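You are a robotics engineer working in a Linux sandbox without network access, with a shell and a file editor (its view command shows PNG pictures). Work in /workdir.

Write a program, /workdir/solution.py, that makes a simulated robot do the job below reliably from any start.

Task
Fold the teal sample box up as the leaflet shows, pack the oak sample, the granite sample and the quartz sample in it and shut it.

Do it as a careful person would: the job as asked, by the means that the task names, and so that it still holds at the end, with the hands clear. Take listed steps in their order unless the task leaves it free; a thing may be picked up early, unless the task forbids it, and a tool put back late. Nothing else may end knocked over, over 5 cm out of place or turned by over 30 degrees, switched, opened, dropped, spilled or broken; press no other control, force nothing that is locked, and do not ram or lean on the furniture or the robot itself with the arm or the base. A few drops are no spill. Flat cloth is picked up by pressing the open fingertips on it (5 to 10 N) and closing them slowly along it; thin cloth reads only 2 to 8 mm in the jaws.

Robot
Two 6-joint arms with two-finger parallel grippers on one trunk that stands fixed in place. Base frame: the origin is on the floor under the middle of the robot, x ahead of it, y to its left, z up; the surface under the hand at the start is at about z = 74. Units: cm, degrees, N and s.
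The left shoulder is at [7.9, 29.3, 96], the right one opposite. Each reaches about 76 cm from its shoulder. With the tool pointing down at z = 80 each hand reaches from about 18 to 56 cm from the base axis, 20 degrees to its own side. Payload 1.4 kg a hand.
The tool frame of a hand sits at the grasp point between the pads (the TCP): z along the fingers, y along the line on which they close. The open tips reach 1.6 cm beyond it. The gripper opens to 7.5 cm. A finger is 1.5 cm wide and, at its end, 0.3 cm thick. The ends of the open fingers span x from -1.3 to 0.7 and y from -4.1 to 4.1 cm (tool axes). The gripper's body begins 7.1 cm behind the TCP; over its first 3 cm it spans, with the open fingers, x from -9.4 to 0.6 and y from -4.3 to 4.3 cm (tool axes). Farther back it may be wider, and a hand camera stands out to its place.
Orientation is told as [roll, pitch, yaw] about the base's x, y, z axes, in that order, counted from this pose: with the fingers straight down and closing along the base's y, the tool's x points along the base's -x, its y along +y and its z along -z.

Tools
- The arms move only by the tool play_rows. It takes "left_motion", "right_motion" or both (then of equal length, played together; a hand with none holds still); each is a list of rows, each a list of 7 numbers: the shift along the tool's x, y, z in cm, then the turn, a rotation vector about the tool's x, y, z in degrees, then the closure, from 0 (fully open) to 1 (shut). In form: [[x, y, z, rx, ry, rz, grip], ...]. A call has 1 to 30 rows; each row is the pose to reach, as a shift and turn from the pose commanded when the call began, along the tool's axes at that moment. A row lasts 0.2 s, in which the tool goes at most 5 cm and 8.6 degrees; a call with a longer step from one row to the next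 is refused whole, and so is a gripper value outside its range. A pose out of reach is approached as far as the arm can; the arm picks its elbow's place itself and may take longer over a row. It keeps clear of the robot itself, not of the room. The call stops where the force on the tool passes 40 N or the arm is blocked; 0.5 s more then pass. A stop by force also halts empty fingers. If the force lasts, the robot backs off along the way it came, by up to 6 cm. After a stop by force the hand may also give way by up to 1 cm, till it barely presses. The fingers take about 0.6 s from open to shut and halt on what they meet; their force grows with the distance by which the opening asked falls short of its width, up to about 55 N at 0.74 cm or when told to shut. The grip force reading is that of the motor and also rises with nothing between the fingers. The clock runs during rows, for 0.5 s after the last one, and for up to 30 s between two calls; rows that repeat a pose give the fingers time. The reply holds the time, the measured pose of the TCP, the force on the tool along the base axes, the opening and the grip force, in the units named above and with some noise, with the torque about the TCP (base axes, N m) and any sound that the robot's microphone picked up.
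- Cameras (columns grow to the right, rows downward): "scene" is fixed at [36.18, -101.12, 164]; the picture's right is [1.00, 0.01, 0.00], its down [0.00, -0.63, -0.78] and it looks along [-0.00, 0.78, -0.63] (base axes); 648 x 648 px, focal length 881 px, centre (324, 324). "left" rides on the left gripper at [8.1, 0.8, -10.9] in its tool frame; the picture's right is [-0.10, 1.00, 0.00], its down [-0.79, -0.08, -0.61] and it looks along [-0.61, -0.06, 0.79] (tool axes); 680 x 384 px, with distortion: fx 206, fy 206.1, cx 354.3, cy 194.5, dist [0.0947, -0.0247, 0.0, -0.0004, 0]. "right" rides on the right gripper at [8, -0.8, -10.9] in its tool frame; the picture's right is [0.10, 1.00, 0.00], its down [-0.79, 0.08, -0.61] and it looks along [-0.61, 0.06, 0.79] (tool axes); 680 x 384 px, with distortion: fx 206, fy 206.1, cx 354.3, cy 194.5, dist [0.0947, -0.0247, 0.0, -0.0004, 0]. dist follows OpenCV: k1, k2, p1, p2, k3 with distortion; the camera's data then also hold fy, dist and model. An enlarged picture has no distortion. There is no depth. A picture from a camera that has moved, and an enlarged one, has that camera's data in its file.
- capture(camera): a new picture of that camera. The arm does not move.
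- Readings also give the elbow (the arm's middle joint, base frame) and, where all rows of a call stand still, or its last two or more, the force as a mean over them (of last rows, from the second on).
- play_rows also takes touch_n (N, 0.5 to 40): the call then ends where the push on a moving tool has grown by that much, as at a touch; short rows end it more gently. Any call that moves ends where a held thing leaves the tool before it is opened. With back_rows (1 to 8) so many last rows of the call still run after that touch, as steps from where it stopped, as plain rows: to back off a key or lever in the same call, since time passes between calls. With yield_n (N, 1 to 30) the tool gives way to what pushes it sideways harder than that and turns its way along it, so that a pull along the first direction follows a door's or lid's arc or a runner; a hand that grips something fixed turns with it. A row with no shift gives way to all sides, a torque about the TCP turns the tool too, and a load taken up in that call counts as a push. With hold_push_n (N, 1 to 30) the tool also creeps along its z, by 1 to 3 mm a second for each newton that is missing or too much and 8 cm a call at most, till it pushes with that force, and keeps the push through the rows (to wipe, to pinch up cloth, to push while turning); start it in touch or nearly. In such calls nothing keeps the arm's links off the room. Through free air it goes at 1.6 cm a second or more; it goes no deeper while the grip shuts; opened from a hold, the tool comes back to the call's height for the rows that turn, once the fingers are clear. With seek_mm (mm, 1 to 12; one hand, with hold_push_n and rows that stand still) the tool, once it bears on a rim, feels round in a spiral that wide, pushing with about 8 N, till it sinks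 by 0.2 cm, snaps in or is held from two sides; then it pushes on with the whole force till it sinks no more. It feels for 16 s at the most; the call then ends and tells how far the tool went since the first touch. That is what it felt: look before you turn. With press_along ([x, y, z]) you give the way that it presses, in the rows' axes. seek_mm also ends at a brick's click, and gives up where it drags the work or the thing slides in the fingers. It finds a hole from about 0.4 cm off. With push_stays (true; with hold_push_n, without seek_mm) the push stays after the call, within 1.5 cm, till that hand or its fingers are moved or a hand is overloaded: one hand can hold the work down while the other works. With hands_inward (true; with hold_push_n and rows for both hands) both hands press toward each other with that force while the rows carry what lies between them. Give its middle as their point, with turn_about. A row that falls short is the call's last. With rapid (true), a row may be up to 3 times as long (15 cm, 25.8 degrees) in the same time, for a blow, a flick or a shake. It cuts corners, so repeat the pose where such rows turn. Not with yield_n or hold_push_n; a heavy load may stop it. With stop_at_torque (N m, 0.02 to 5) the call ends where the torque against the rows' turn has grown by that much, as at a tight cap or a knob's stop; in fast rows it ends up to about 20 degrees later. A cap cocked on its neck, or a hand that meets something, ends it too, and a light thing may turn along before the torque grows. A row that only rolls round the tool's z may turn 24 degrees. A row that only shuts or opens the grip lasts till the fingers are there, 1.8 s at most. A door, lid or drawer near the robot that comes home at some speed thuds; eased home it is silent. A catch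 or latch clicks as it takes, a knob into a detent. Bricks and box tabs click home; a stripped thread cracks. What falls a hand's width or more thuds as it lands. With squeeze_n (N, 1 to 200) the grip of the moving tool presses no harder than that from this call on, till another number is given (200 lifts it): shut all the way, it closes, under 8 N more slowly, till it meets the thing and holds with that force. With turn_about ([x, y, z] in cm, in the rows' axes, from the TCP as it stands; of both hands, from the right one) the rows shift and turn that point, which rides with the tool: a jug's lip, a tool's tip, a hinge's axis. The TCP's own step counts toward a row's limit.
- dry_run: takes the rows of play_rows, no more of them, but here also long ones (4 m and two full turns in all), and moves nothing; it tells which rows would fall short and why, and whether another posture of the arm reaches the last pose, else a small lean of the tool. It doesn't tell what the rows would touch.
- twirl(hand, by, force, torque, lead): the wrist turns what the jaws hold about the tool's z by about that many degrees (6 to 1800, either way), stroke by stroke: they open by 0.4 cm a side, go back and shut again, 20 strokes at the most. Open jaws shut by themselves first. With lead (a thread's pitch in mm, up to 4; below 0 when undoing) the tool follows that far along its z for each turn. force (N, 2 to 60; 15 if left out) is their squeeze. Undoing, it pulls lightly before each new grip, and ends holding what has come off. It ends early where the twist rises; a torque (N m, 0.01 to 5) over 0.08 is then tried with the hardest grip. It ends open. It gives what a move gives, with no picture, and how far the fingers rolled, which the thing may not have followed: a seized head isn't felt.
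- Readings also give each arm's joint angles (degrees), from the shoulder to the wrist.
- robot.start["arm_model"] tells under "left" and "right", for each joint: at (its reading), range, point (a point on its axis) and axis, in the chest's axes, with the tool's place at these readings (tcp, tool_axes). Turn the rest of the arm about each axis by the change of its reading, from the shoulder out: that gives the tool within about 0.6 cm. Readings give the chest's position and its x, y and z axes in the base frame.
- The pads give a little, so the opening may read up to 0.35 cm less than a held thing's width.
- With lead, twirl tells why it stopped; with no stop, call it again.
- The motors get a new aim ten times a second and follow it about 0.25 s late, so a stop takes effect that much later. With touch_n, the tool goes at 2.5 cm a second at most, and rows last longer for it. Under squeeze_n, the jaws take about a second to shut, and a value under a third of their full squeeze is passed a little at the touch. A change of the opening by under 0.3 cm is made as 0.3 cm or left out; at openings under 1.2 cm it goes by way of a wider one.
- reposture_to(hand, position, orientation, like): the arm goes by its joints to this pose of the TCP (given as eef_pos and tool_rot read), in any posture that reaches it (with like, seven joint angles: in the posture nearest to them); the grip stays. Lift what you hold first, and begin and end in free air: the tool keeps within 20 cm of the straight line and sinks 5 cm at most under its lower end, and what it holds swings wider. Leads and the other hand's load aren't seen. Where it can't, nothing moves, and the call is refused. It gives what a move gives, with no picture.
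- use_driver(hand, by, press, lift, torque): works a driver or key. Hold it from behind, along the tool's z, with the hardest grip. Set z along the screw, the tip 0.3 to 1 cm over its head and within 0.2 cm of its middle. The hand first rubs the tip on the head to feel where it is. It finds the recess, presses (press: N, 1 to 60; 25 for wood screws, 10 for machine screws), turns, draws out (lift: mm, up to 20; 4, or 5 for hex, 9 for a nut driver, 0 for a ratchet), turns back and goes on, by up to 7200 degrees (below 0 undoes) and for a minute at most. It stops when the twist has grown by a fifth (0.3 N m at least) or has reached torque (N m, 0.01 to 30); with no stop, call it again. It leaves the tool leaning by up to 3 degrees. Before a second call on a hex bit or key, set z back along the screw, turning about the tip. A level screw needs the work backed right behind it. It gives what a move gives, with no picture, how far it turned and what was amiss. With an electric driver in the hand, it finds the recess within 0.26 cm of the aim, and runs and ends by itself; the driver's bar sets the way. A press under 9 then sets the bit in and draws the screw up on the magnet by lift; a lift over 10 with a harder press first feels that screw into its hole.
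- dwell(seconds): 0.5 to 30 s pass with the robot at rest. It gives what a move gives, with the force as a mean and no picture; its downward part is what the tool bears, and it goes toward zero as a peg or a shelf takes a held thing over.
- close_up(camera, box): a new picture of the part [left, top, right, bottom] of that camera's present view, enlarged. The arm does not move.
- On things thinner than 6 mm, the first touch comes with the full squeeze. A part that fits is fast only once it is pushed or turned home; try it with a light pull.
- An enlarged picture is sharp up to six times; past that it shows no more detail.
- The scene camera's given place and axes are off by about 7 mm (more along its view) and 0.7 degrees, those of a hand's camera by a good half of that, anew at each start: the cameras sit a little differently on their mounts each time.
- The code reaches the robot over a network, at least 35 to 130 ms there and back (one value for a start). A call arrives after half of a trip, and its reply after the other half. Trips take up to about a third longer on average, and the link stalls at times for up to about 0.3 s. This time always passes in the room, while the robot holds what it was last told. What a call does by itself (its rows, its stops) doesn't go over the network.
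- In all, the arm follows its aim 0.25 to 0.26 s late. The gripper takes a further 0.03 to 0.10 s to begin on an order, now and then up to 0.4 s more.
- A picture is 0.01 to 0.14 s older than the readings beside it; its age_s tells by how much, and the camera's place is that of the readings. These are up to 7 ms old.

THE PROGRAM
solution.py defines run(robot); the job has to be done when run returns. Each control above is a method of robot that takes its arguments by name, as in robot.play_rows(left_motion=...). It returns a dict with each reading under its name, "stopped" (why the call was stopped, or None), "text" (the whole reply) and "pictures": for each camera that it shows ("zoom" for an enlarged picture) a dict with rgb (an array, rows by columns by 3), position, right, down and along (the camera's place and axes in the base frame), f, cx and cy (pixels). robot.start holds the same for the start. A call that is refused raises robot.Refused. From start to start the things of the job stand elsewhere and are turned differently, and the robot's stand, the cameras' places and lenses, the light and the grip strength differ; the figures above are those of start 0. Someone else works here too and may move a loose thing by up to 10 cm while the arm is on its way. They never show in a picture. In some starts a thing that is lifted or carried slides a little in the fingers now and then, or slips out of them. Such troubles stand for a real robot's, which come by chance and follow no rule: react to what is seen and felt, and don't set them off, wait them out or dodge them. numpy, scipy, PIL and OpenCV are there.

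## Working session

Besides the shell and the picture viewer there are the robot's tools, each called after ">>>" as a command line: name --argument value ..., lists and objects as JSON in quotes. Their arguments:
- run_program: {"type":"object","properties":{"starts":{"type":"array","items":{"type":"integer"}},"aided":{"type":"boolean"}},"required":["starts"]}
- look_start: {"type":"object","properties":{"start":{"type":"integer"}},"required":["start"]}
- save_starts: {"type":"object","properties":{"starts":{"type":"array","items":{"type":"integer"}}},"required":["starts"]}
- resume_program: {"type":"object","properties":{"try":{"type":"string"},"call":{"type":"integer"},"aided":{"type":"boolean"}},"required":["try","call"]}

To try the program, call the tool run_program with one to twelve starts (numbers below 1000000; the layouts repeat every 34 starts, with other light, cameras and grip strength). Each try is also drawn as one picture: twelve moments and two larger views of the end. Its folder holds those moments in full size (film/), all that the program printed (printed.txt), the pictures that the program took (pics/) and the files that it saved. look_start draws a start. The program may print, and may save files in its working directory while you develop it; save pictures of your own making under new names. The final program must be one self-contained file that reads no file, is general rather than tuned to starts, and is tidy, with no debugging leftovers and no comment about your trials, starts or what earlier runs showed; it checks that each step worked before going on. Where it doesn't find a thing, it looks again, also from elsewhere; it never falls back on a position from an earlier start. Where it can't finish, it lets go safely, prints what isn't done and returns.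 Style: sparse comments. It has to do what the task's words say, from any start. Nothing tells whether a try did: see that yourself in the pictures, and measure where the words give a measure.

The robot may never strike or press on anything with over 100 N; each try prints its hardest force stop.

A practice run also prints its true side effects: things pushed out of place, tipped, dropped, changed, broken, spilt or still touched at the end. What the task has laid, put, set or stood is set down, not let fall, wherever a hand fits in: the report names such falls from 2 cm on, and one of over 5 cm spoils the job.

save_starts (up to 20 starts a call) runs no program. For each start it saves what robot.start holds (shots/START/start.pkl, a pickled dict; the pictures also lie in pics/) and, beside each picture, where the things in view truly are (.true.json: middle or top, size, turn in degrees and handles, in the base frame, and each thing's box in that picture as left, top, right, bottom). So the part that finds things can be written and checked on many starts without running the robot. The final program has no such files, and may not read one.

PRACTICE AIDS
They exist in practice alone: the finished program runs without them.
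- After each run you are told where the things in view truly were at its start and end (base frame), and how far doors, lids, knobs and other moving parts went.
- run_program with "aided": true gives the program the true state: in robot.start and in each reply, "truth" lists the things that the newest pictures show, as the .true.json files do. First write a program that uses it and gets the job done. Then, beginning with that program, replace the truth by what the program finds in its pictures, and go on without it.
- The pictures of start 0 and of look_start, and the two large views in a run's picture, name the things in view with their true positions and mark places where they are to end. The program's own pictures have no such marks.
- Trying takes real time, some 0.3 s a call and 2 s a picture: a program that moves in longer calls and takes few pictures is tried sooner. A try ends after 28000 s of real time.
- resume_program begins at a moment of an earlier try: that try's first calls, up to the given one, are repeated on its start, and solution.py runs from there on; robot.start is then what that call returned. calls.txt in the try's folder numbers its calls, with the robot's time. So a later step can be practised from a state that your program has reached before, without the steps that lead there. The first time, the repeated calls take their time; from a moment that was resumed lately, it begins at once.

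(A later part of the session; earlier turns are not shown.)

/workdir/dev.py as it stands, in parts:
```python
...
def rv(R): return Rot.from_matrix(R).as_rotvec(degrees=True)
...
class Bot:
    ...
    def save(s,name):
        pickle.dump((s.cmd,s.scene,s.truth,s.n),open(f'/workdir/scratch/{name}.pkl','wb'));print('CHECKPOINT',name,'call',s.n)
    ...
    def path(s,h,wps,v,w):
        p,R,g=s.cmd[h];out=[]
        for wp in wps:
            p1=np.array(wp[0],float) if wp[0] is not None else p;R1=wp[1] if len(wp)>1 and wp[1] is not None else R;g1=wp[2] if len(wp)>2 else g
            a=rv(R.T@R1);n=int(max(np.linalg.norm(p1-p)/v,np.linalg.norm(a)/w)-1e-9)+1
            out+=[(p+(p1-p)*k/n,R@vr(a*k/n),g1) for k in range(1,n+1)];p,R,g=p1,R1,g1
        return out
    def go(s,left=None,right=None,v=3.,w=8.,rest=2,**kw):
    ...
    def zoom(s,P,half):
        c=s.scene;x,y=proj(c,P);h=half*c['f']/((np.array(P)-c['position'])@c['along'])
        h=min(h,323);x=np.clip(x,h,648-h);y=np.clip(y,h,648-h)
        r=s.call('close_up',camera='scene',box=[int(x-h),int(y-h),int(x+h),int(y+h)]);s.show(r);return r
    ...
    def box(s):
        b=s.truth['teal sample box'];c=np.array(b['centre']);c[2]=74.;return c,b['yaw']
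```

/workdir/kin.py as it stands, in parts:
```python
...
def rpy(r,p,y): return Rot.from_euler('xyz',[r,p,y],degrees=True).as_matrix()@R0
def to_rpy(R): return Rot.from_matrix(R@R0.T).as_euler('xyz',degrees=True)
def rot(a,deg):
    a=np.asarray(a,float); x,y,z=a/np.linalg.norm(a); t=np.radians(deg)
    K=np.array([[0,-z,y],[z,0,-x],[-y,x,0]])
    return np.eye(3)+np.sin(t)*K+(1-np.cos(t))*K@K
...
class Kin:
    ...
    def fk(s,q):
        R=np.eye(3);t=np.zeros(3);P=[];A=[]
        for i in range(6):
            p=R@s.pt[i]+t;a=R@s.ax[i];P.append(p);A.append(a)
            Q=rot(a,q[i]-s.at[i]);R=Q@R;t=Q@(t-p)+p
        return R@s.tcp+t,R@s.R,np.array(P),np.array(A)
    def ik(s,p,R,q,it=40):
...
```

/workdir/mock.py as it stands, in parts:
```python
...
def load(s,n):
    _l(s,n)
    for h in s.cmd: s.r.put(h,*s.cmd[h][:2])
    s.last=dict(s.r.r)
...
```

View /workdir/scratch/a.png

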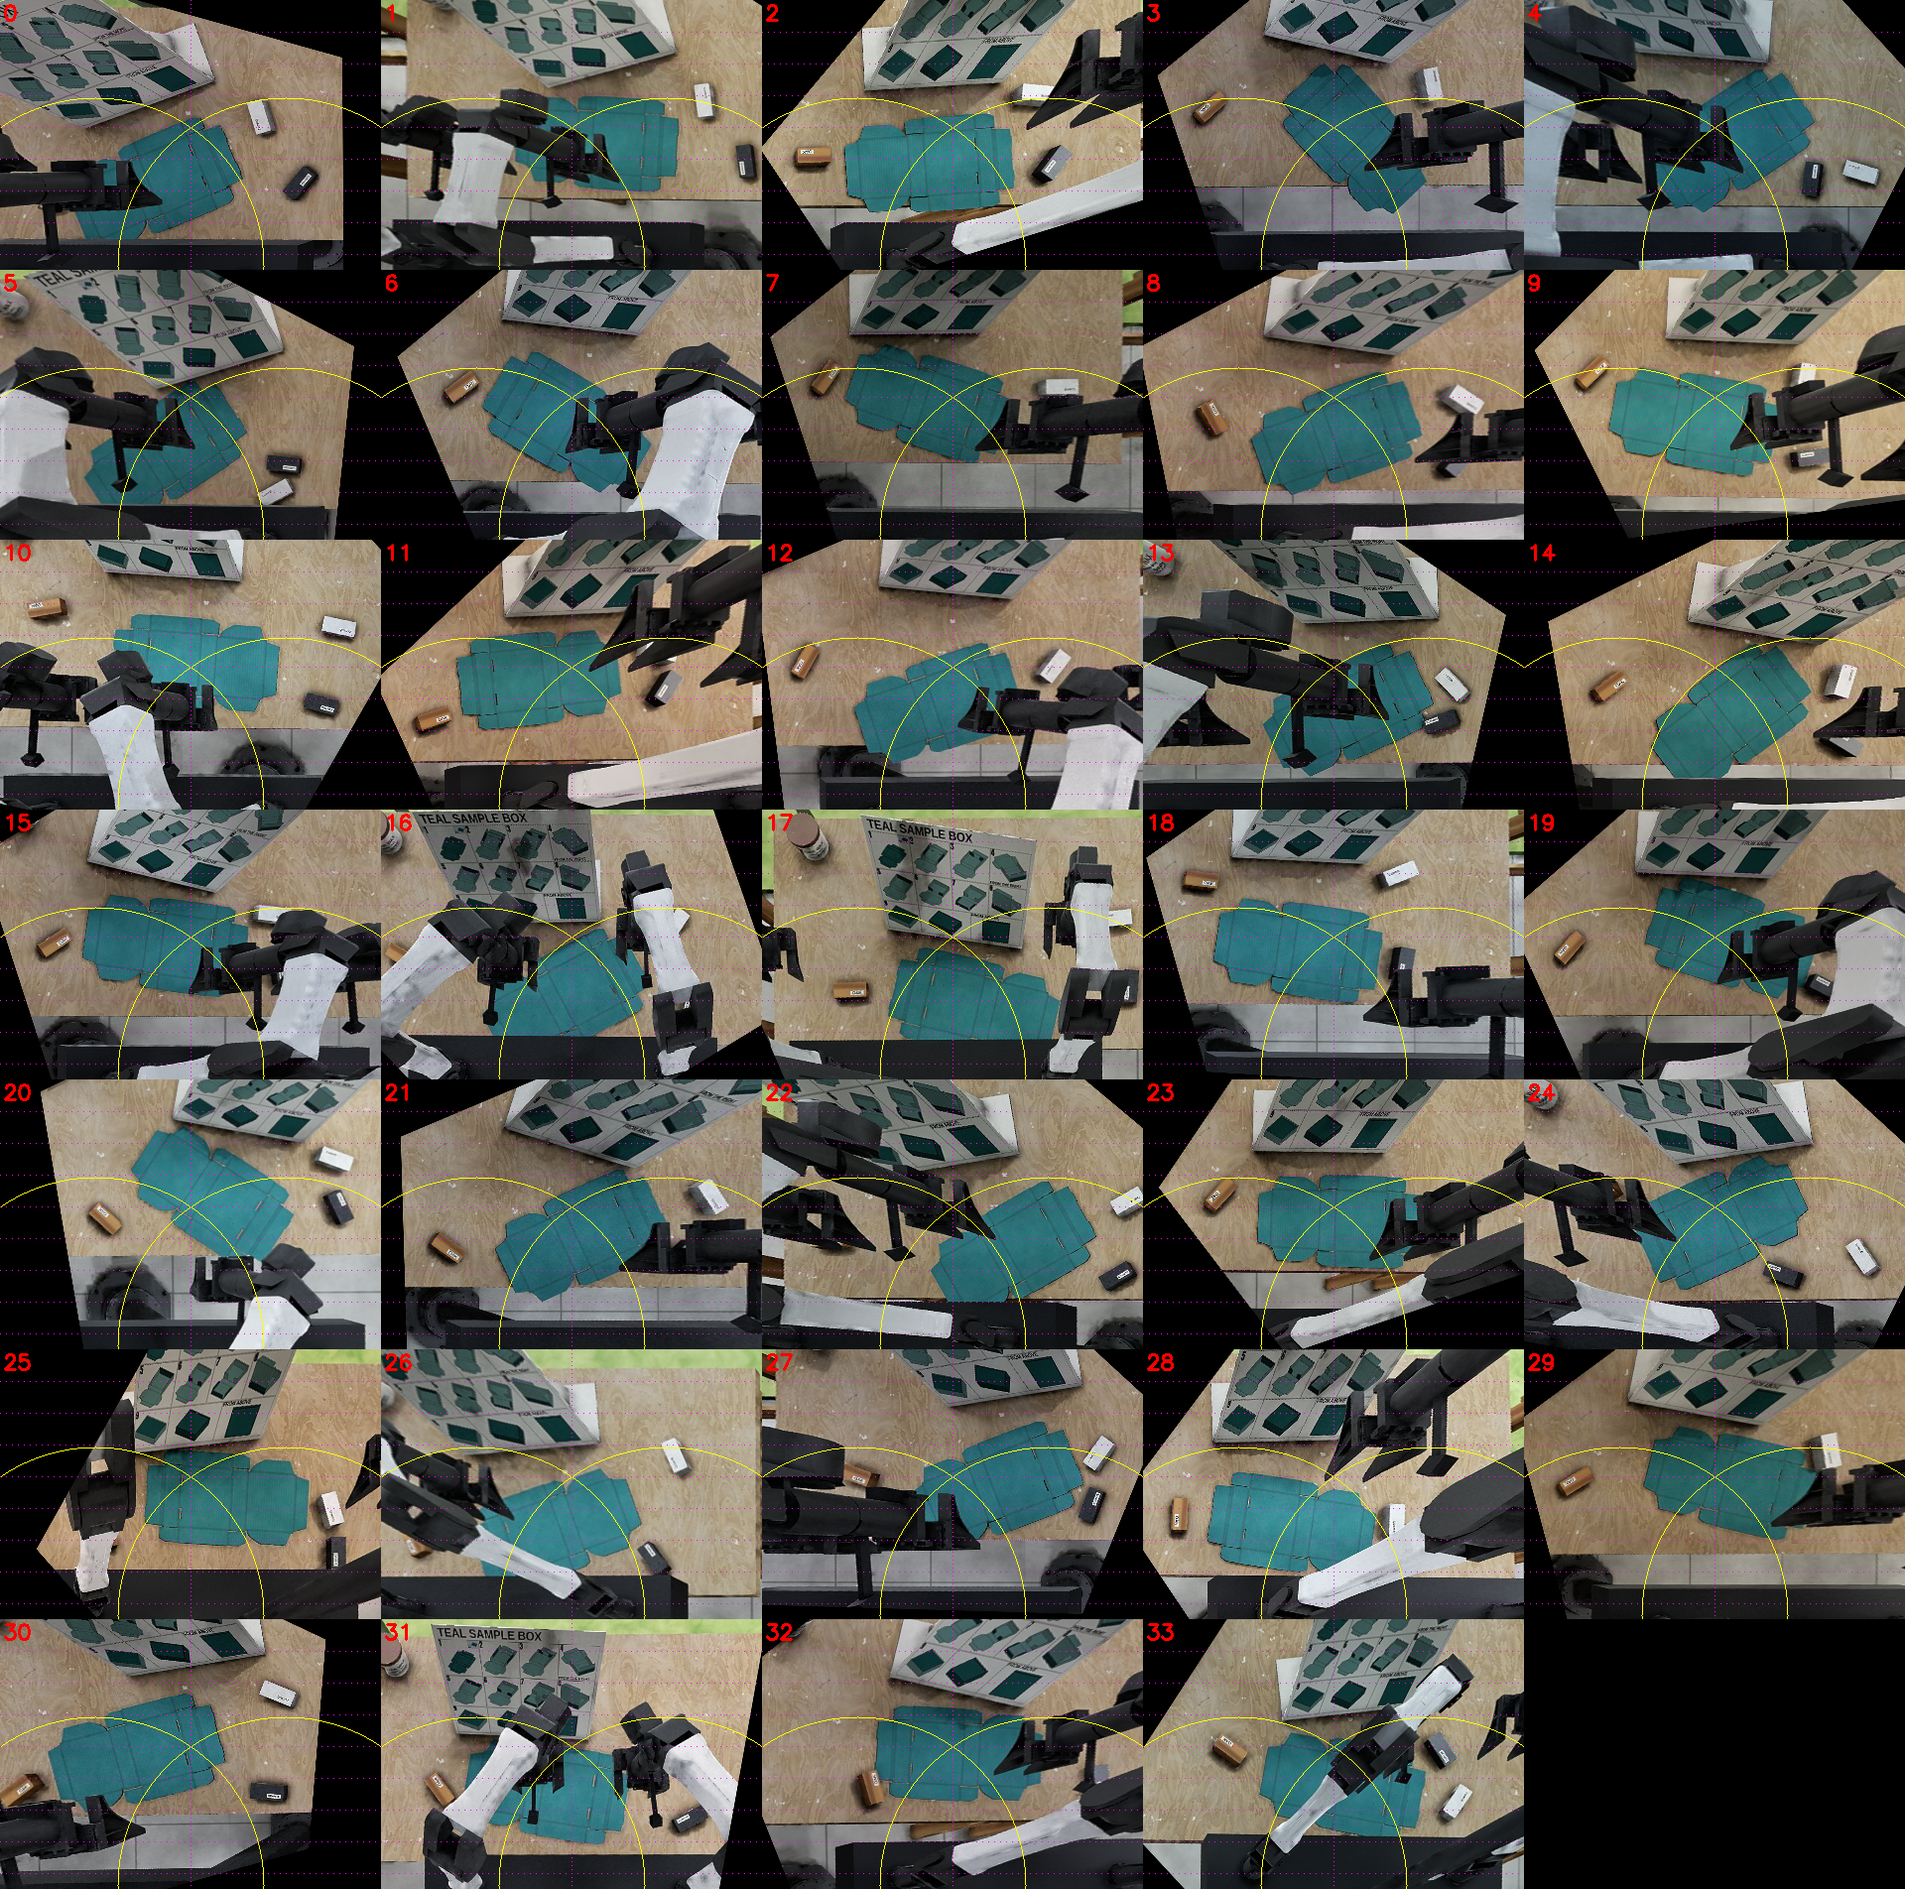

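```bash
cd /workdir; cat > solution.py <<'E'
import sys,os;sys.path.insert(0,'/workdir')
from dev import *
def run(robot):
    b=Bot(robot)
    c,yaw=b.box();Rb=rot([0,0,1],yaw)
    def W(u,v,h,R,g=1,off=(0,0,1.6)): return (c+Rb@[u,v,h]-R@off,R,g)
    Rr=rpy(0,-28,60)
    Rl=Rb@rot([0,1,0],-25)@rot([1,0,0],-15)@rpy(0,0,-90)
    X=lambda u,h:W(u,5,h,Rl,0,(-.6,-3.75,1.6))
    Z=lambda:b.zoom(c+Rb@[-9,0,3],14)
    b.quiet=True
    b.go(left=[X(-16,12),X(-16,2)],right=[W(3,-5,12,Rr,0),W(3,-5,2,Rr,0)])
    b.go(right=[W(3,-5,-3.2,Rr,0)],v=.7)
    b.quiet=False
    for d in(3,5,7):
        b.go(left=[X(-16,-.7)],v=.5)
        b.go(left=[X(-14.6+d,-.7)],right=[W(3-d/2,-5,-3.2,Rr,0)],v=.7)
        A=lambda a:X(-9.65-(4.95-d)*np.cos(np.radians(a)),(4.95-d*.3)*np.sin(np.radians(a))+.8)
        for a in(10,25,40,55):
            b.go(left=[A(a)],v=1,rest=0);Z()
        b.go(left=[X(-17,5)],right=[W(3,-5,-3.2,Rr,0)],v=1.5);Z()
        b.save(f'g{d}')
        if b.truth['left side']['now']>8:break
E
python mock.py 18
```

```text
mock ok
```

>>> run_program --starts '[18]' --aided true

```text
start 18: the program ran to its end; ended at 45 s after 38 calls; force stops 0; side effects: sample box is still touched; picture: runs/022_start18/film.png
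truly, at the start (base frame, cm): teal sample box middle [46.4, 4.6, 74.1], turned -8.0 degrees; oak sample middle [68.5, 42.4, 75.0], turned -97.0 degrees; teal sample box inside top [46.4, 4.8, 74.3], turned -8.0 degrees; granite sample middle [42.6, -19.9, 75.0], turned 170.0 degrees; quartz sample middle [70.6, -18.6, 75.0], turned 112.0 degrees; teal sample box left front ear middle [32.9, -4.3, 74.1], turned to -0.0 degrees (shut 90.0, open 0.0); teal sample box left back ear middle [36.0, 16.8, 74.1], turned to 0.0 degrees (shut 90.0, open 0.0); teal sample box inner wall middle [44.0, -11.4, 74.1], turned to -0.0 degrees (shut 90.0, open 0.0); teal sample box wall top middle [44.4, -8.7, 74.1], turned to -0.0 degrees (shut 90.0, open 0.0); teal sample box left side middle [34.4, 6.4, 74.1], turned to 0.0 degrees (shut 90.0, open 0.0); teal sample box front wall middle [44.9, -5.9, 74.1], turned to -0.0 degrees (shut 90.0, open 0.0); teal sample box left lid wing middle [38.6, 27.0, 74.1], turned to 0.0 degrees (shut 90.0, open 0.0); teal sample box back wall middle [48.0, 15.1, 74.1], turned to -0.0 degrees (shut 90.0, open 0.0); teal sample box lid middle [49.5, 25.1, 74.1], turned to 0.0 degrees (shut 90.0, open 0.0); teal sample box right front ear middle [56.8, -7.8, 74.1], turned to -0.0 degrees (shut 90.0, open 0.0); teal sample box lid flap middle [50.9, 34.6, 74.1], turned to 0.0 degrees (shut 90.0, open 0.0)
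truly, at the end (base frame, cm): teal sample box middle [48.0, 5.3, 74.1], turned -14.0 degrees; oak sample middle [68.5, 42.4, 75.0], turned -97.0 degrees; teal sample box inside top [48.0, 5.4, 74.3], turned -14.0 degrees; granite sample middle [42.6, -19.9, 75.0], turned 170.0 degrees; quartz sample middle [70.6, -18.6, 75.0], turned 112.0 degrees; teal sample box front wall middle [45.4, -5.1, 74.2], turned to 0.0 degrees (shut 90.0, open 0.0); teal sample box wall top middle [44.7, -7.8, 74.2], turned to 0.0 degrees (shut 90.0, open 0.0); teal sample box left side middle [36.2, 8.2, 74.1], turned to -0.0 degrees (shut 90.0, open 0.0); teal sample box right front ear middle [57.1, -8.1, 74.2], turned to 0.0 degrees (shut 90.0, open 0.0); teal sample box right side middle [59.7, 2.3, 74.2], turned to 0.0 degrees (shut 90.0, open 0.0); teal sample box left back ear middle [38.8, 18.5, 74.2], turned to 0.0 degrees (shut 90.0, open 0.0); teal sample box inner wall middle [44.1, -10.4, 74.2], turned to 0.0 degrees (shut 90.0, open 0.0); teal sample box left front ear middle [33.6, -2.2, 74.2], turned to 0.0 degrees (shut 90.0, open 0.0); teal sample box back wall middle [50.6, 15.6, 74.2], turned to 0.0 degrees (shut 90.0, open 0.0); teal sample box right back ear middle [62.3, 12.6, 74.2], turned to 0.1 degrees (shut 90.0, open 0.0); teal sample box left lid wing middle [42.3, 28.4, 74.2], turned to 0.0 degrees (shut 90.0, open 0.0)
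truly, parts that move: teal sample box left front ear turns from 90 (shut) to 0 (open) degrees: -0 at the start, -0 to -0 on the way, 0 at the end; teal sample box left back ear turns from 90 (shut) to 0 (open) degrees: 0 at the start, 0 to 0 on the way, 0 at the end; teal sample box inner wall turns from 90 (shut) to 0 (open) degrees: -0 at the start, -0 to -0 on the way, 0 at the end; teal sample box wall top turns from 90 (shut) to 0 (open) degrees: -0 at the start, -0 to -0 on the way, 0 at the end; teal sample box left side turns from 90 (shut) to 0 (open) degrees: 0 at the start, 0 to 0.1 on the way, -0 at the end; teal sample box front wall turns from 90 (shut) to 0 (open) degrees: -0 at the start, -0 to -0 on the way, 0 at the end; teal sample box left lid wing turns from 90 (shut) to 0 (open) degrees: 0 at the start, 0 to 0 on the way, 0 at the end; teal sample box back wall turns from 90 (shut) to 0 (open) degrees: -0 at the start, -0 to -0 on the way, 0 at the end
17 12.37 76.14] [  26.  -14. -104.] err [-0.04 -0.37  1.09] [-0.5 -0.  -0.1] F [-5.96, 2.38, 16.23] w 7.49 
16 l [40.51 11.48 76.14] [  26.  -14. -104.] err [-5.44  0.55  0.26] [ 1.1 12.6  0.1] F [-14.59, 3.8, 31.58] w 7.5 
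16 r [45.82 -1.07 72.21] [  0. -28.  60.] err [2.87 0.44 4.25] [ 3.5 -4.1 -0.8] F [0.07, -4.97, 14.15] w 7.48 
17 l [40.51 11.48 78.24] [  26.  -14. -104.] err [-5.45  0.57 -1.75] [ 1.  12.6  0.1] F [-10.7, -0.4, 14.2] w 7.5 
   pic 18 ([46.8, 4.9, 74.1], -8.0, 0) {}
19 l [40.51 11.48 79.1 ] [  26.  -14. -104.] err [-1.02  0.09 -0.86] [-0.  3.  0.] F [0.3, -0.5, -1.1] w 7.5 
   pic 20 ([46.8, 4.9, 74.1], -8.0, 0) {}
21 l [40.5  11.48 79.86] [  26.  -14. -104.] err [-0.53 -0.07 -0.75] [-0.   1.3 -0.1] F [1.1, 0.2, 0.0] w 7.5 
   pic 22 ([46.8, 4.9, 74.1], -8.0, 0) {}
23 l [40.49 11.48 80.47] [  26.  -14. -104.] err [-0.49  0.01 -0.66] [-0.2  1.1 -0.1] F [0.6, -0.8, -0.3] w 7.5 
   pic 24 ([46.8, 4.9, 74.1], -8.0, 0) {}
25 l [33.18 12.51 81.84] [  26.  -14. -104.] err [-0.04  0.01 -0.19] [-0.1  0.5 -0.3] F [0.82, -0.48, -0.44] w 7.5 
25 r [48.3  -1.42 72.21] [  0. -28.  60.] err [0.73 0.83 4.03] [ 2.7 -1.  -0.3] F [-4.86, -4.49, 13.65] w 7.5 
   pic 26 ([46.9, 5.0, 74.1], -8.0, 0) {}
CHECKPOINT g5 call 26
27 l [34.17 12.37 76.14] [  26.  -14. -104.] err [-0.23 -0.31  1.07] [-0.4  0.1 -0. ] F [-7.75, 3.82, 19.42] w 7.49 
28 l [42.49 11.2  76.14] [  26.  -14. -104.] err [-7.41  0.92 -0.07] [ 1.1 17.1  0.5] F [-15.28, 2.79, 32.1] w 7.5 
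28 r [44.83 -0.93 72.21] [  0. -28.  60.] err [3.78 0.47 4.4 ] [ 3.7 -6.4 -1.3] F [0.97, -4.94, 13.32] w 7.46 
29 l [42.46 11.21 78.14] [  26.  -14. -104.] err [-7.37  0.9  -1.97] [ 1.2 17.1  0.4] F [-11.3, 0.3, 16.5] w 7.5 
   pic 30 ([46.9, 5.0, 74.1], -8.0, 0) {}
31 l [42.3  11.23 78.85] [  26.  -14. -104.] err [-4.1   0.91 -1.91] [1.8 9.2 0.2] F [-3.1, 1.4, 0.7] w 7.5 
   pic 32 ([48.0, 5.3, 74.1], -14.0, 0) {}
33 l [42.02 11.27 79.48] [  26.  -14. -104.] err [-1.29  0.07 -1.06] [ 0.5  2.9 -0.1] F [-0.7, -0.5, -0.7] w 7.5 
   pic 34 ([48.0, 5.3, 74.1], -14.0, 0) {}
35 l [41.63 11.32 79.98] [  26.  -14. -104.] err [-0.34 -0.21 -0.41] [-0.2  1.  -0.1] F [1.0, -0.7, -0.7] w 7.5 
   pic 36 ([48.0, 5.3, 74.1], -14.0, 0) {}
37 l [33.18 12.51 81.84] [  26.  -14. -104.] err [ 0.1  -0.07 -0.21] [-0.1  0.5 -0.3] F [1.02, -0.35, -0.25] w 7.5 
37 r [48.3  -1.42 72.21] [  0. -28.  60.] err [0.97 1.28 4.11] [ 3.5 -1.8 -0.2] F [-3.25, -3.79, 11.76] w 7.5 
   pic 38 ([48.0, 5.3, 74.1], -14.0, 0) {}
CHECKPOINT g7 call 38
```

```bash
cd /workdir
python - <<'E'
import pickle,re,collections
D=pickle.load(open('scratch/probes.pkl','rb'))
c=collections.Counter(re.sub(r'[\d.]+','#',d[3])[:230] for d in D)
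for k,v in c.most_common(12):print(v,repr(k))
print(D[3]);print(D[200])
E
```

```text
146 "left hand would fall short: row # (row #: the arm would meet the robot's body; short by # cm and # degrees; no clear posture reaches the last pose from here)"
134 'left hand would fall short: row # (row #: the arm would meet the other arm; short by # cm and # degrees; no clear posture reaches the last pose from here)'
57 'left hand would fall short: row # (row #: the arm would meet the other arm; short by # cm and # degrees; no clear posture reaches the last pose from here; it does with the tool turned by [#, -#, #] degrees about the base axes)'
42 'left hand would fall short: row # (row #: the arm would meet the other arm; short by # cm and # degrees; no clear posture reaches the last pose from here; it does with the tool turned by [-#, -#, #] degrees about the base axes)'
27 'left hand would fall short: row # (row #: the arm would meet the other arm; short by # cm and # degrees; no clear posture reaches the last pose from here; it does with the tool turned by [-#, #, -#] degrees about the base axes)'
19 'every row is in reach'
12 'left hand would fall short: row # (row #: the arm would meet the other arm; short by # cm and # degrees; no clear posture reaches the last pose from here; it does with the tool turned by [-#, -#, -#] degrees about the base axes)'
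5 "left hand would fall short: row # (row #: the arm can't take that pose from this posture; short by # cm and # degrees; no clear posture reaches the last pose from here)"
5 'left hand would fall short: row # (row #: the arm would meet the other arm; short by # cm and # degrees; another posture of the arm reaches the last pose)'
5 "left hand would fall short: row #, # (row #: the arm would meet the robot's body; short by # cm and # degrees; no clear posture reaches the last pose from here)"
4 'left hand would fall short: row #, # (row #: joint # at its end (# is at the shoulder); short by # cm and # degrees; no clear posture reaches the last pose from here)'
4 "left hand would fall short: row #, # (row #: the arm would meet the robot's body; short by # cm and # degrees; no clear posture reaches the last pose from here; it does with the tool turned by [-#, #, -#] degrees about the base ax"
('left', [(array([40.        ,  3.99135672, 79.22687221]), array([[-0.78697025,  0.57794214, -0.21601089],
       [ 0.60307535,  0.64660085, -0.46712682],
       [-0.13029945, -0.49788575, -0.85739829]])), (array([ 5.        ,  3.99135672, 79.22687221]), array([[-0.78697025,  0.57794214, -0.21601089],
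       [ 0.60307535,  0.64660085, -0.46712682],
       [-0.13029945, -0.49788575, -0.85739829]]))], 1, "left hand would fall short: row 2 (row 2: the arm would meet the robot's body; short by 12.3 cm and 0.0 degrees; no clear posture reaches the last pose from here)", [-40.9, 24.4, 0.0, 69.6, 85.7, 90.5, -40.8], 1, [23.5, 27.8, 0.0, 99.4, 52.7, 90.2, 23.4])
('left', [(array([23.30050243, 22.        , 80.86911394]), array([[ 0.30064314,  0.88597164,  0.35308349],
       [ 0.77458184, -0.01082359, -0.63238107],
       [-0.55645007,  0.46361309, -0.68951159]])), (array([ 23.30050243, -10.        ,  80.86911394]), array([[ 0.30064314,  0.88597164,  0.35308349],
       [ 0.77458184, -0.01082359, -0.63238107],
       [-0.55645007,  0.46361309, -0.68951159]]))], 1, 'left hand would fall short: row 1, 2 (row 1: joint 3 at its end (1 is at the shoulder); short by 1.4 cm and 8.0 degrees; another posture of the arm reaches the last pose)', [36.2, 26.9, 0.0, 117.0, 19.9, 81.7, 28.9], 0, [-2.8, 22.9, 0.0, 108.2, 49.4, 90.6, -2.7])
```

```bash
cd /workdir; cat > scratch/fitcol.py <<'E'
import sys;sys.path.insert(0,'/workdir')
from dev import *
import re
from scipy.optimize import least_squares
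m=pickle.load(open('shots/0/start.pkl','rb'))['arm_model'];K={h:Kin(m[h]) for h in m}
D=pickle.load(open('scratch/probes.pkl','rb'))
S=[]
for h,poses,g,txt,qo,go,q in D:
    x=re.search(r"row 2 \(row 2: the arm would meet the (robot's body|other arm); short by ([\d.]+) cm and ([\d.]+)",txt)
    if not x or 'row 1' in txt or float(x[3])>.5: continue
    (p0,R),(p1,_)=poses;d=(p0-p1)/np.linalg.norm(p0-p1);p=p1+d*float(x[2])
    q1,e=K[h].ik(p0,R,np.array(q)[J]);q1,e=K[h].ik(p,R,q1)
    if e<.1:S.append((x[1][0],K[h].fk(q1),g,K['right'].fk(np.array(qo)[J]),go))
print(len(S),sum(s[0]=='r' for s in S))
def L(a,b,n):return np.linspace(a,b,n)
def spheres(f,g,x):
    t,R,P,A=f;w=3.75*(1-g);o=[]
    def add(pts,r,tool=True):
        pts=np.atleast_2d(pts)
        o.append(np.c_[t+pts@R.T if tool else pts,np.full(len(pts),r)])
    for s in(1,-1):
        add(L([0,s*(w+.2),1.2],[-.3,s*(w+1),-5],4),x[0]);add([-8.5,s*(w+1),-5.5],x[1]);add([-4.4,s*(w+1),-3.5],x[0])
        add([[-1.2,s*x[2],-8.6],[-7.6,s*x[2],-8.6],[-4.4,s*x[2],-8.6]],x[3])
    add(L([-4.4,0,-10],[-4.4,0,-17],4),x[4])
    add([x[5],.8*0,x[6]],x[7]);add(L([1,0,-12.5],[5,0,-12.5],3),x[8])
    j6=P[4];add(j6+A[4]*x[9],x[10],False);add(j6+A[4]*x[11],x[12],False)
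    add([P[3]+A[3]*x[13],P[3]-A[3]*x[13]],x[14],False)
    add(L(P[2],P[3],9)+np.cross(A[2],P[3]-P[2])/np.linalg.norm(P[3]-P[2])*x[15],x[16],False)
    add(L(P[1],P[2],8),4.,False)
    return np.vstack(o)
x0=np.array([1.,1.2,2.5,2.2,3.3,8.5,-11.5,2.2,1.2,1.5,3.3,-3.,3.3,1.,3.5,0.,3.3, 15.,85.,89.3,1.,1.])
def res(x,show=False):
    r=[]
    for k,f,g,fo,go in S:
        a=spheres(f,g,x)
        if k=='r':
            a=a[:-8];d=np.hypot(np.maximum(a[:,0]-x[17],0),np.maximum(np.maximum(x[18]-a[:,2],a[:,2]-x[19]),0))-a[:,3]-x[20]
        else:
            b=spheres(fo,go,x);d=np.linalg.norm(a[:,None,:3]-b[None,:,:3],axis=2)-a[:,None,3]-b[None,:,3]-x[21]
        r.append(d.min())
    return np.r_[r,(x-x0)*.7]
k=np.array([s[0]=='r' for s in S])
r=res(x0)[:len(S)];print('init',np.percentile(r[k],[5,50,95]),np.percentile(r[~k],[5,50,95]))
o=least_squares(res,x0,loss='soft_l1',f_scale=.5,max_nfev=25)
r=res(o.x)[:len(S)];print(o.x);print(np.percentile(r[k],[0,5,50,95,100]),np.percentile(r[~k],[0,5,50,95,100]))
E
time python scratch/fitcol.py
```

```text
427 147
init [-3.2  -1.07  0.7 ] [-4.33 -2.52  0.09]
[ 0.56  0.55  3.26  0.69  0.8  10.46 -8.59  0.76  0.74  2.37  3.68 -2.31  3.82  0.76  4.63  0.    3.3  19.87 79.64 88.13 -0.67 -0.08]
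[-1.59 -0.09 -0.02  0.12  0.76] [-1.2  -0.73 -0.05  1.    1.49]
real	1m5.474s
user	1m7.481s
sys	0m0.032s
```

```bash
cd /workdir; cat > ak.py <<'E'
"""analytic vectorised IK + clearance model"""
import numpy as np
from kin import rpy,rot,to_rpy
L1,L2,L3,OFF,BEND=26.4,25.22,7.35,2.0,13.76
WR=np.array([-4.4,0,-16.63])
LO=np.array([-148,-88,2,-88,2,-118.]);HI=np.array([173,118,175,88,178,118.])
Z=np.array([0,0,1.])
def base(h):return np.array([6,30 if h=='left' else -30,96.])
def ik(h,p,R):
    """p (...,3), R (...,3,3) -> q (...,6), elbow, j5 point, wrist, j6 axis, stretch margin"""
    W=p+R@WR;d=W-base(h);a=np.arctan2(d[...,1],d[...,0])
    er=np.stack([np.cos(a),np.sin(a),0*a],-1);et=np.stack([-np.sin(a),np.cos(a),0*a],-1)
    z=R[...,2];t=np.arctan2((z*er).sum(-1),z[...,2])%(2*np.pi)
    e5=er*np.sin(t)[...,None]+Z*np.cos(t)[...,None];ax=np.cross(e5,et)
    P5=W-L3*e5;r=((P5-base(h))*er).sum(-1)-OFF;hh=P5[...,2]-96;D=np.hypot(r,hh)
    c=np.clip((D*D-L1*L1-L2*L2)/(2*L1*L2),-1,1);b=np.arccos(c)
    j2=np.arctan2(r,hh)-np.arctan2(L2*np.sin(b),L1+L2*c)
    E=base(h)+er*(OFF+L1*np.sin(j2))[...,None]+Z*(L1*np.cos(j2))[...,None]
    j6=np.arccos(np.clip((z*et).sum(-1),-1,1))
    j7=np.arctan2((R[...,1]*ax).sum(-1),-(R[...,0]*ax).sum(-1))
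    q=np.degrees(np.stack([-a,j2,b,t-j2-b,j6,j7],-1))+[0,0,BEND,-BEND,0,0]
    return q,E,P5,W,ax,L1+L2-D
def slack(q,st):
    return np.minimum(np.minimum(q-LO,HI-q).min(-1),st*6)
def _L(a,b,n,r):return np.c_[np.linspace(a,b,n),np.full(n,r)]
FING=np.vstack([_L([0,.2,1.2],[-.3,1,-5],4,.56),_L([-8.5,1,-5.5],[-4.4,1,-3.5],2,.56)])
BODY=np.vstack([_L([-1.2,3.26,-8.6],[-7.6,3.26,-8.6],3,.7),_L([-1.2,-3.26,-8.6],[-7.6,-3.26,-8.6],3,.7),_L([-4.4,0,-10],[-4.4,0,-17],3,.8),_L([10.4,0,-8.6],[1,0,-12.5],4,.75)])
def balls(h,p,R,g,k=None):
    q,E,P5,W,ax,st=k or ik(h,p,R)
    f=FING+[0,3.75*(1-g),0,0];T=np.vstack([f,f*[1,-1,1,1],BODY])
    pts=p[...,None,:]+np.einsum('...ij,nj->...ni',R,T[:,:3])
    j6=W+4*ax
    more=[j6+2.37*ax,j6-2.31*ax,P5]+[E+(P5-E)*s for s in np.linspace(0,.85,6)]
    return np.concatenate([pts,np.stack(more,-2)],-2),np.r_[T[:,3],3.7,3.8,5,[3.3]*6]
def slab(B):
    a,r=B
    return (np.hypot(np.maximum(a[...,0]-19.87,0),np.maximum(np.maximum(79.64-a[...,2],a[...,2]-88.13),0))-r+.67).min(-1)
def apart(A,B):
    return (np.linalg.norm(A[0][...,:,None,:]-B[0][...,None,:,:],axis=-1)-A[1][:,None]-B[1]).min((-1,-2))
if __name__=='__main__':
    import pickle;from kin import *
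    m=pickle.load(open('/workdir/shots/0/start.pkl','rb'))['arm_model'];rng=np.random.default_rng(0)
    for h in m:
        K=Kin(m[h])
        for i in range(4):
            q=K.at+rng.uniform(-1,1,6)*[30,20,30,40,50,70];t,R,P,A=K.fk(q);k=ik(h,t,R)
            print((k[0]-q).round(1),(k[3]+4*k[4]-P[4]).round(1),(k[4]-A[4]).round(2))
E
python ak.py
```

```text
[ 0.000e+00  1.000e-01 -1.000e-01 -0.000e+00 -6.340e+01 -1.575e+02] [ 0. -0.  0.] [-0.  0.  0.]
[  0.   -0.    0.1  -0.1 -63.9  97.3] [ 0. -0. -0.] [0. 0. 0.]
[  0.    0.1   0.   -0.1 -73.4 -53.6] [ 0. -0.  0.] [-0.  0.  0.]
[  0.    0.1  -0.   -0.  -34.9 -83.2] [ 0. -0.  0.] [-0.  0.  0.]
[-65.9  -0.1   0.1  -0.1  -0.    0. ] [ 0.  0. -0.] [ 0.75  0.48 -1.79]
[-74.6  -0.    0.1  -0.1   0.    0. ] [0. 0. 0.] [1.57 1.2  0.3 ]
[-50.3   0.    0.1  -0.1   0.    0. ] [ 0.  0. -0.] [ 1.56  0.73 -1.01]
[-63.3  -0.1   0.2  -0.1   0.    0. ] [ 0.  0. -0.] [ 1.62  1.   -0.62]
```

```bash
cd /workdir; python - <<'E'
s=open('ak.py').read()
s=s.replace("    q=np.degrees(np.stack([-a,j2,b,t-j2-b,j6,j7],-1))+[0,0,BEND,-BEND,0,0]","    s=-1 if h=='left' else 1\n    q=np.degrees(np.stack([s*a,j2,b,t-j2-b,s*(j6-np.pi/2),s*j7],-1))+[0,0,BEND,-BEND,90,0]")
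open('ak.py','w').write(s)
E
python ak.py | head -5
cat > scratch/feas.py <<'E'
import sys;sys.path.insert(0,'/workdir')
from ak import *
def gr(h,P,nu,ths,phi,flip):
    Rn=rot([0,0,1],nu-90)   # local: flap extends along +y
    R=np.array([Rn@rot([1,0,0],t-90)@rot([0,1,0],phi)@rpy(0,0,180*flip) for t in ths])
    t=np.radians(ths);tip=P+(np.c_[0*t,np.cos(t),np.sin(t)]*1.8)@Rn.T
    p=tip-R[:,:,2]*1.6;k=ik(h,p,R);B=balls(h,p,R,1,k)
    tab=(B[0][...,2]-B[1])[:,[3,4,5,9,10,11]+list(range(12,B[0].shape[1]))].min()-74
    return min(slack(k[0],k[5]).min()/5,slab(B).min(),tab-1)
if __name__=='__main__':
  for name,nu,ths in(('far 40-130',0,range(40,131,15)),('far 60-130',0,range(60,131,14)),('near 40-130',180,range(40,131,15)),('near 40-110',180,range(40,111,14))):
    print(name,'(left arm; cols y=-20..40 step 5; best phi)')
    for x in (range(36,57,3) if nu==0 else range(20,39,3)):
        s=f'{x} '
        for y in range(-20,41,5):
            b=max((gr('left',np.array([x,y,74.]),nu,np.array(ths),phi,f)-abs(phi)/200,phi,f) for phi in range(-45,46,9) for f in(0,1))
            s+=f'{b[1]:4d}{"ab"[b[2]]}' if b[0]>0 else '   . '
        print(s)
E
python scratch/feas.py
```

```text
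[ 0.   0.1 -0.1 -0.   0.  -0. ] [ 0. -0.  0.] [-0.  0.  0.]
[ 0.  -0.   0.1 -0.1 -0.   0. ] [ 0. -0. -0.] [0. 0. 0.]
[ 0.   0.1  0.  -0.1  0.   0. ] [ 0. -0.  0.] [-0.  0.  0.]
[ 0.   0.1 -0.  -0.   0.  -0. ] [ 0. -0.  0.] [-0.  0.  0.]
[ 0.  -0.1  0.1 -0.1 -0.   0. ] [ 0.  0. -0.] [ 0.75  0.48 -1.79]
far 40-130 (left arm; cols y=-20..40 step 5; best phi)
36    .    .    .    .    .    .    .    .    .    .    .    .    . 
39    .    .    .    .    .    .    .    .    .    .    .    .    . 
42    .    .    .    .    .    .    .    .    .    .    .    .    . 
45    .    .    .    .    .    .    .    .    .    .    .    .    . 
48    .    .    .    .    .    .    .    .    .    .    .    .    . 
51    .    .    .    .    .    .    .    .    .    .    .    .    . 
54    .    .    .    .    .    .    .    .    .    .    .    .    . 
far 60-130 (left arm; cols y=-20..40 step 5; best phi)
36    .    .  -36a -27a -27a -27a -27a  -9b   9a   9a   9a  -9b  -9b
39    .    .  -36a -36a -27a -27a -27a -18a -18a  -9b   0b   9a  18b
42    .    .    .    .  -36a -36a -18b -18b -18b -18b   0b  18a  18a
45    .    .    .    .    .  -27b -27b -27b -27b   .    .    .   27a
48    .    .    .    .    .    .    .    .    .    .    .    .    . 
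51    .    .    .    .    .    .    .    .    .    .    .    .    . 
54    .    .    .    .    .    .    .    .    .    .    .    .    . 
near 40-130 (left arm; cols y=-20..40 step 5; best phi)
20    .    .    .    .    .    .    .    .    .    .    .    .    . 
23    .    .    .    .    .    .    .    .    .    .    .    .    . 
26    .    .    .    .    .    .    .    .    .    .    .    .    . 
29    .    .    .    .    .    .    .    .    .    .    .    .    . 
32    .    .    .    .    .    .    .    .    .    .    .    .    . 
35    .    .    .    .    .    .    .    .    .    .    .    .    . 
38    .    .    .    .    .    .    .    .    .    .    .    .    . 
near 40-110 (left arm; cols y=-20..40 step 5; best phi)
20    .    .    .    .    .    .    .    .    .    .    .    .    . 
23    .    .    .    .    .    .    .    .    .    .    .    .    . 
26    .    .    .    .    .    .    .    .    .    .    .    .    . 
29    .    .    .    .    .    .    .    .    .    .    .    .    . 
32    .    .    .    .    .    .    .    .    .    .    .    .    . 
35    .    .    .    .    .    .    .  -27b   .    .    .    .    . 
38    .    .    .    .    .    0b  -9b -18b -18b -27b   .   27a  18a
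```

```bash
cd /workdir; cat > scratch/feas2.py <<'E'
import sys;sys.path.insert(0,'/workdir')
from ak import *
xs=np.arange(54,23,-3);ys=np.arange(40,-21,-5)
G=np.stack(np.meshgrid(xs,ys,indexing='ij'),-1);G=np.concatenate([G,np.full(G.shape[:2]+(1,),74)],-1)[:,:,None,:]
def gr(h,nu,ths,phi,flip):
    Rn=rot([0,0,1],nu-90)
    R=np.array([Rn@rot([1,0,0],t-90)@rot([0,1,0],phi)@rpy(0,0,180*flip) for t in ths])
    t=np.radians(ths);tip=G+(np.c_[0*t,np.cos(t),np.sin(t)]*1.8)@Rn.T
    p=tip-R[:,:,2]*1.6;R=np.broadcast_to(R,p.shape+(3,));k=ik(h,p,R);B=balls(h,p,R,1,k)
    tab=(B[0][...,2]-B[1])[...,[3,4,5,9,10,11]+list(range(12,B[0].shape[2+1]))].min(-1)-74
    return np.minimum(np.minimum(slack(k[0],k[5])/5,slab(B)),tab-1).min(-1)
ths=np.array(eval(sys.argv[1]))
out=[]
for nu in (-160,-140,-120,-90,-60,-40,-20,20,40,60,90,120,140,160):
    ok=np.max([gr('left',nu,ths,phi,f) for phi in range(-45,46,9) for f in(0,1)],0)>0
    out.append([f'nu {nu:<10}']+[''.join('#' if o else '.' for o in row) for row in ok])
for i in range(len(xs)+1):print(('  ' if i==0 else f'{xs[i-1]}'),' '.join(o[i] for o in out[:7]))
for i in range(len(xs)+1):print(('  ' if i==0 else f'{xs[i-1]}'),' '.join(o[i] for o in out[7:]))
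print('cols y=40..-20')
E
python scratch/feas2.py "[45,60,75,90,105,125]"
```

```text
   nu -160       nu -140       nu -120       nu -90        nu -60        nu -40        nu -20       
54 ............. ...#######... ##########... #######...... ###.......... ............. .............
51 .....#....... .##########.. ##########... #######...... ####......... #............ .............
48 ...######.... .###########. ###########.. ########..... #####........ ##........... .............
45 ..#########.. ############. ###########.. ########..... ######....... ###.......... .............
42 ..##########. ############# ###########.. ########..... ######....... ####......... ##...........
39 .############ ############# ###########.. #########.... ######....... #####........ ###..........
36 #########.... ###########.. ###########.. #########.... ######....... #####........ ###..........
33 #######...... #########.... #######...... #########.... ######....... #####........ ####.........
30 ............. ............. ######....... ######....... ###.......... ............. ########.....
27 ............. ............. ............. ######....... ............. ............. .............
24 ............. ............. ............. ............. ............. ............. .............
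   nu 20         nu 40         nu 60         nu 90         nu 120        nu 140        nu 160       
54 ............. .......#..... ..########... ########..... #####........ ##........... .............
51 ............. ....#######.. .##########.. ########..... #####........ ####......... .............
48 ............. ...#########. ###########.. #########.... ######....... ####......... ##...........
45 ......###.... ..########### ###########.. #########.... #######...... #####........ ###..........
42 ...########.. .############ ###########.. #########.... #######...... #####........ ###..........
39 ..##########. ############# ############. #########.... #######...... #####........ ####.........
36 ..########### ############# ############. ##########... #######...... ######....... ########.....
33 .###########. ############. ###########.. #########.... #######...... ######....... ########.....
30 ############. ............. ..####....... #######...... ######....... ......#...... .............
27 ............. ............. ............. #######...... ............. ............. .............
24 ............. ............. ............. ............. ............. ............. .............
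cols y=40..-20
```

```bash
cd /workdir
python - <<'E'
s=open('ak.py').read()
s=s.replace("if __name__","""STIFF=np.radians([8000,8000,8000,1000,1000,1000.])
def joints(h,p,R):
    q,E,P5,W,ax,st=ik(h,p,R);er=(W-base(h))*[1,1,0];er/=np.linalg.norm(er);et=np.cross(Z,er)
    return [base(h),base(h)+OFF*er,E,P5,W,W],[Z,et,et,et,ax,R[:,2]]
def give(h,p,R,F,at,M=0):
    for P,a,k in list(zip(*joints(h,p,R),STIFF))[::-1]:
        Q=rot(a,(np.cross(at-P,F)+M)@a/k);p=P+Q@(p-P);R=Q@R
    return p,R
if __name__""")
open('ak.py','w').write(s)
E
cat > scratch/chk.py <<'E'
import sys;sys.path.insert(0,'/workdir')
from dev import *
import ak
for run in sys.argv[1:]:
  f=open(f'runs/{run}/log.pkl','rb')
  while True:
    try:h,cmd,r=pickle.load(f)
    except EOFError:break
    if h+'_mean force' not in r:continue
    F=np.array(r[h+'_mean force']);M=np.array(r[h+'_ft_torque'])*100
    if np.linalg.norm(F)<5:continue
    p=np.array(r[h+'_eef_pos']);R=rpy(*r[h+'_tool_rot']);p2,R2=ak.give(h,p,R,-F,p,-M)
    print(h[0],F,M,'act',cmd[0]-p,rv(cmd[1]@R.T).round(1),'model',p2-p,rv(R2@R.T).round(1))
E
python scratch/chk.py 022_start18 021_start18 | cut -c1-200 | head -20
```

```text
r [-5.66 -4.66 14.46] [ 8. 35. 15.] act [-0.33 -0.45 -4.02] [-1.4  0.2  0. ] model [ 0.56 -0.52 -3.25] [-2.  -2.1 -0.3]
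l [-4.67  2.53 14.31] [18. 58. -6.] act [-0.22  0.25 -1.1 ] [ 0.1  0.4 -0.3] model [-0.36 -0.01 -1.03] [-0.3  1.2 -0.3]
l [-13.88   4.04  31.3 ] [ 25. 141.  -5.] act [ 3.47 -0.44 -0.59] [-1.1 -7.8 -0.4] model [ 4.04 -0.74 -0.26] [-1.4 -9.6 -0.1]
r [-1.03 -4.88 14.83] [20. 57. 25.] act [-1.77 -0.35 -4.1 ] [-2.6  1.9  0.2] model [-2.81 -1.17 -4.73] [-4.6  4.6  0.6]
r [-4.65 -4.1  12.9 ] [12. 32. 10.] act [-0.64 -0.68 -4.06] [-2.5  0.9  0.1] model [ 0.02 -0.71 -3.2 ] [-2.6 -1.  -0.1]
l [-5.96  2.38 16.23] [18. 67. -1.] act [ 0.04  0.37 -1.09] [0.5 0.  0.1] model [-0.05  0.18 -1.01] [ 0.3  0.4 -0.3]
l [-14.59   3.8   31.58] [ 22. 148.  -5.] act [ 5.44 -0.55 -0.26] [ -1.1 -12.6  -0.1] model [ 6.25 -1.08  0.39] [ -1.7 -15.1  -0.1]
r [ 0.07 -4.97 14.15] [15. 53. 20.] act [-2.87 -0.44 -4.25] [-3.5  4.1  0.8] model [-3.84 -1.08 -4.89] [-4.5  6.8  1.3]
r [-4.86 -4.49 13.65] [11. 27.  5.] act [-0.73 -0.83 -4.03] [-2.7  1.   0.3] model [-0.27 -0.65 -3.47] [-2.6 -0.5  0.3]
l [-7.75  3.82 19.42] [20. 81. -9.] act [ 0.23  0.31 -1.07] [ 0.4 -0.1  0. ] model [ 0.56 -0.39 -0.74] [-1.  -0.9 -0.3]
l [-15.28   2.79  32.1 ] [ 20. 154.  -2.] act [ 7.41 -0.92  0.07] [ -1.1 -17.1  -0.5] model [ 8.23 -1.01  0.73] [ -1.2 -19.9  -0.2]
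r [ 0.97 -4.94 13.32] [19. 45. 16.] act [-3.78 -0.47 -4.4 ] [-3.7  6.4  1.3] model [-4.72 -1.15 -5.04] [-4.7  8.8  1.8]
r [-3.25 -3.79 11.76] [15. 42. 14.] act [-0.97 -1.28 -4.11] [-3.5  1.8  0.2] model [-0.54 -0.84 -3.25] [-3.1  0.2 -0. ]
l [1.46 2.16 8.46] [-105.   81.  -15.] act [-0.27 -0.15 -0.63] [ 1.9 -0.5  0.7] model [-1.58  0.21 -1.79] [1.8 2.9 0.9]
l [-1.84  1.39 16.74] [-191.  159.   -9.] act [-0.74  0.25 -2.62] [ 2.3 -0.7  2.2] model [-0.37 -0.06 -2.57] [-0.  -1.7  2.3]
l [-4.46 -1.28 19.62] [-227.  149.   -2.] act [-1.15  0.41 -3.51] [-1.  -1.8  2.3] model [-0.88  0.19 -3.87] [-3.1 -1.6  1.7]
```

```bash
cd /workdir; cat > solution.py <<'E'
import sys,os;sys.path.insert(0,'/workdir')
from dev import *
import ak
Zv=np.array([0,0,1.])
def at(h,P,R,g,off,F=None):
    p=np.array(P,float)-R@off
    if F is not None:p,R=ak.give(h,p,R,np.array(F,float),np.array(P,float))
    return p,R,g
def run(robot):
    b=Bot(robot)
    c,yaw=b.box();Rb=rot(Zv,yaw)
    c1=np.array([42,3,74.]);y1=55
    def M(s,hh,F=None):
        a=yaw+(y1-yaw)*s
        return at('left',c+(c1-c)*s+rot(Zv,a)@[0,6,hh],rpy(0,-15,-65+a-yaw),0,(.65,0,1.6),F)
    b.go(left=[M(0,8),M(0,1.5)],right=[([30,-30,92],)])
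    b.go(left=[M(0,.3,[0,0,-10])],v=.7)
    b.go(left=[M(s,.3,[0,0,-10]) for s in np.linspace(0,1,14)])
    b.go(left=[M(1,5)],v=1)
    b.zoom(c1,25);b.save('h0')
    c,yaw=b.box();Rb=rot(Zv,yaw)
    s=1;n=Rb@[1,0,0];H=c+Rb@[9.65,0,0]
    Rr=lambda r:rot(Zv,yaw-90)@rot([1,0,0],s*r)@rpy(0,-15,0)
    def C(r,hh,F=None):return at('left',H+n*2.45+Zv*hh,Rr(r),0,(.65,0,1.6),F)
    b.go(left=[C(0,5),C(0,1.5)])
    for r in(-10,-7,-4,-2,0,2,4,7,10):
        x=b.go(left=[C(r,.15,[0,0,-18])],v=.7)
        R=rot(Zv,90-yaw)@rpy(*x['left_tool_rot'])
        print('   roll cmd',r,'read',to_rpy(R).round(1),'z',x['left_eef_pos'][2],'M',rot(Zv,90-yaw)@x['left_ft_torque'])
    b.go(left=[C(0,3)]);b.zoom(H,12);b.save('h1')
E
python mock.py 18
```

```text
UNREACHABLE left [54.84  3.33 80.71] [ -0. -15. -82.] [ 28.6   73.53  27.    69.8   78.02 -52.41] 1.6793448948068017 at call 5
```

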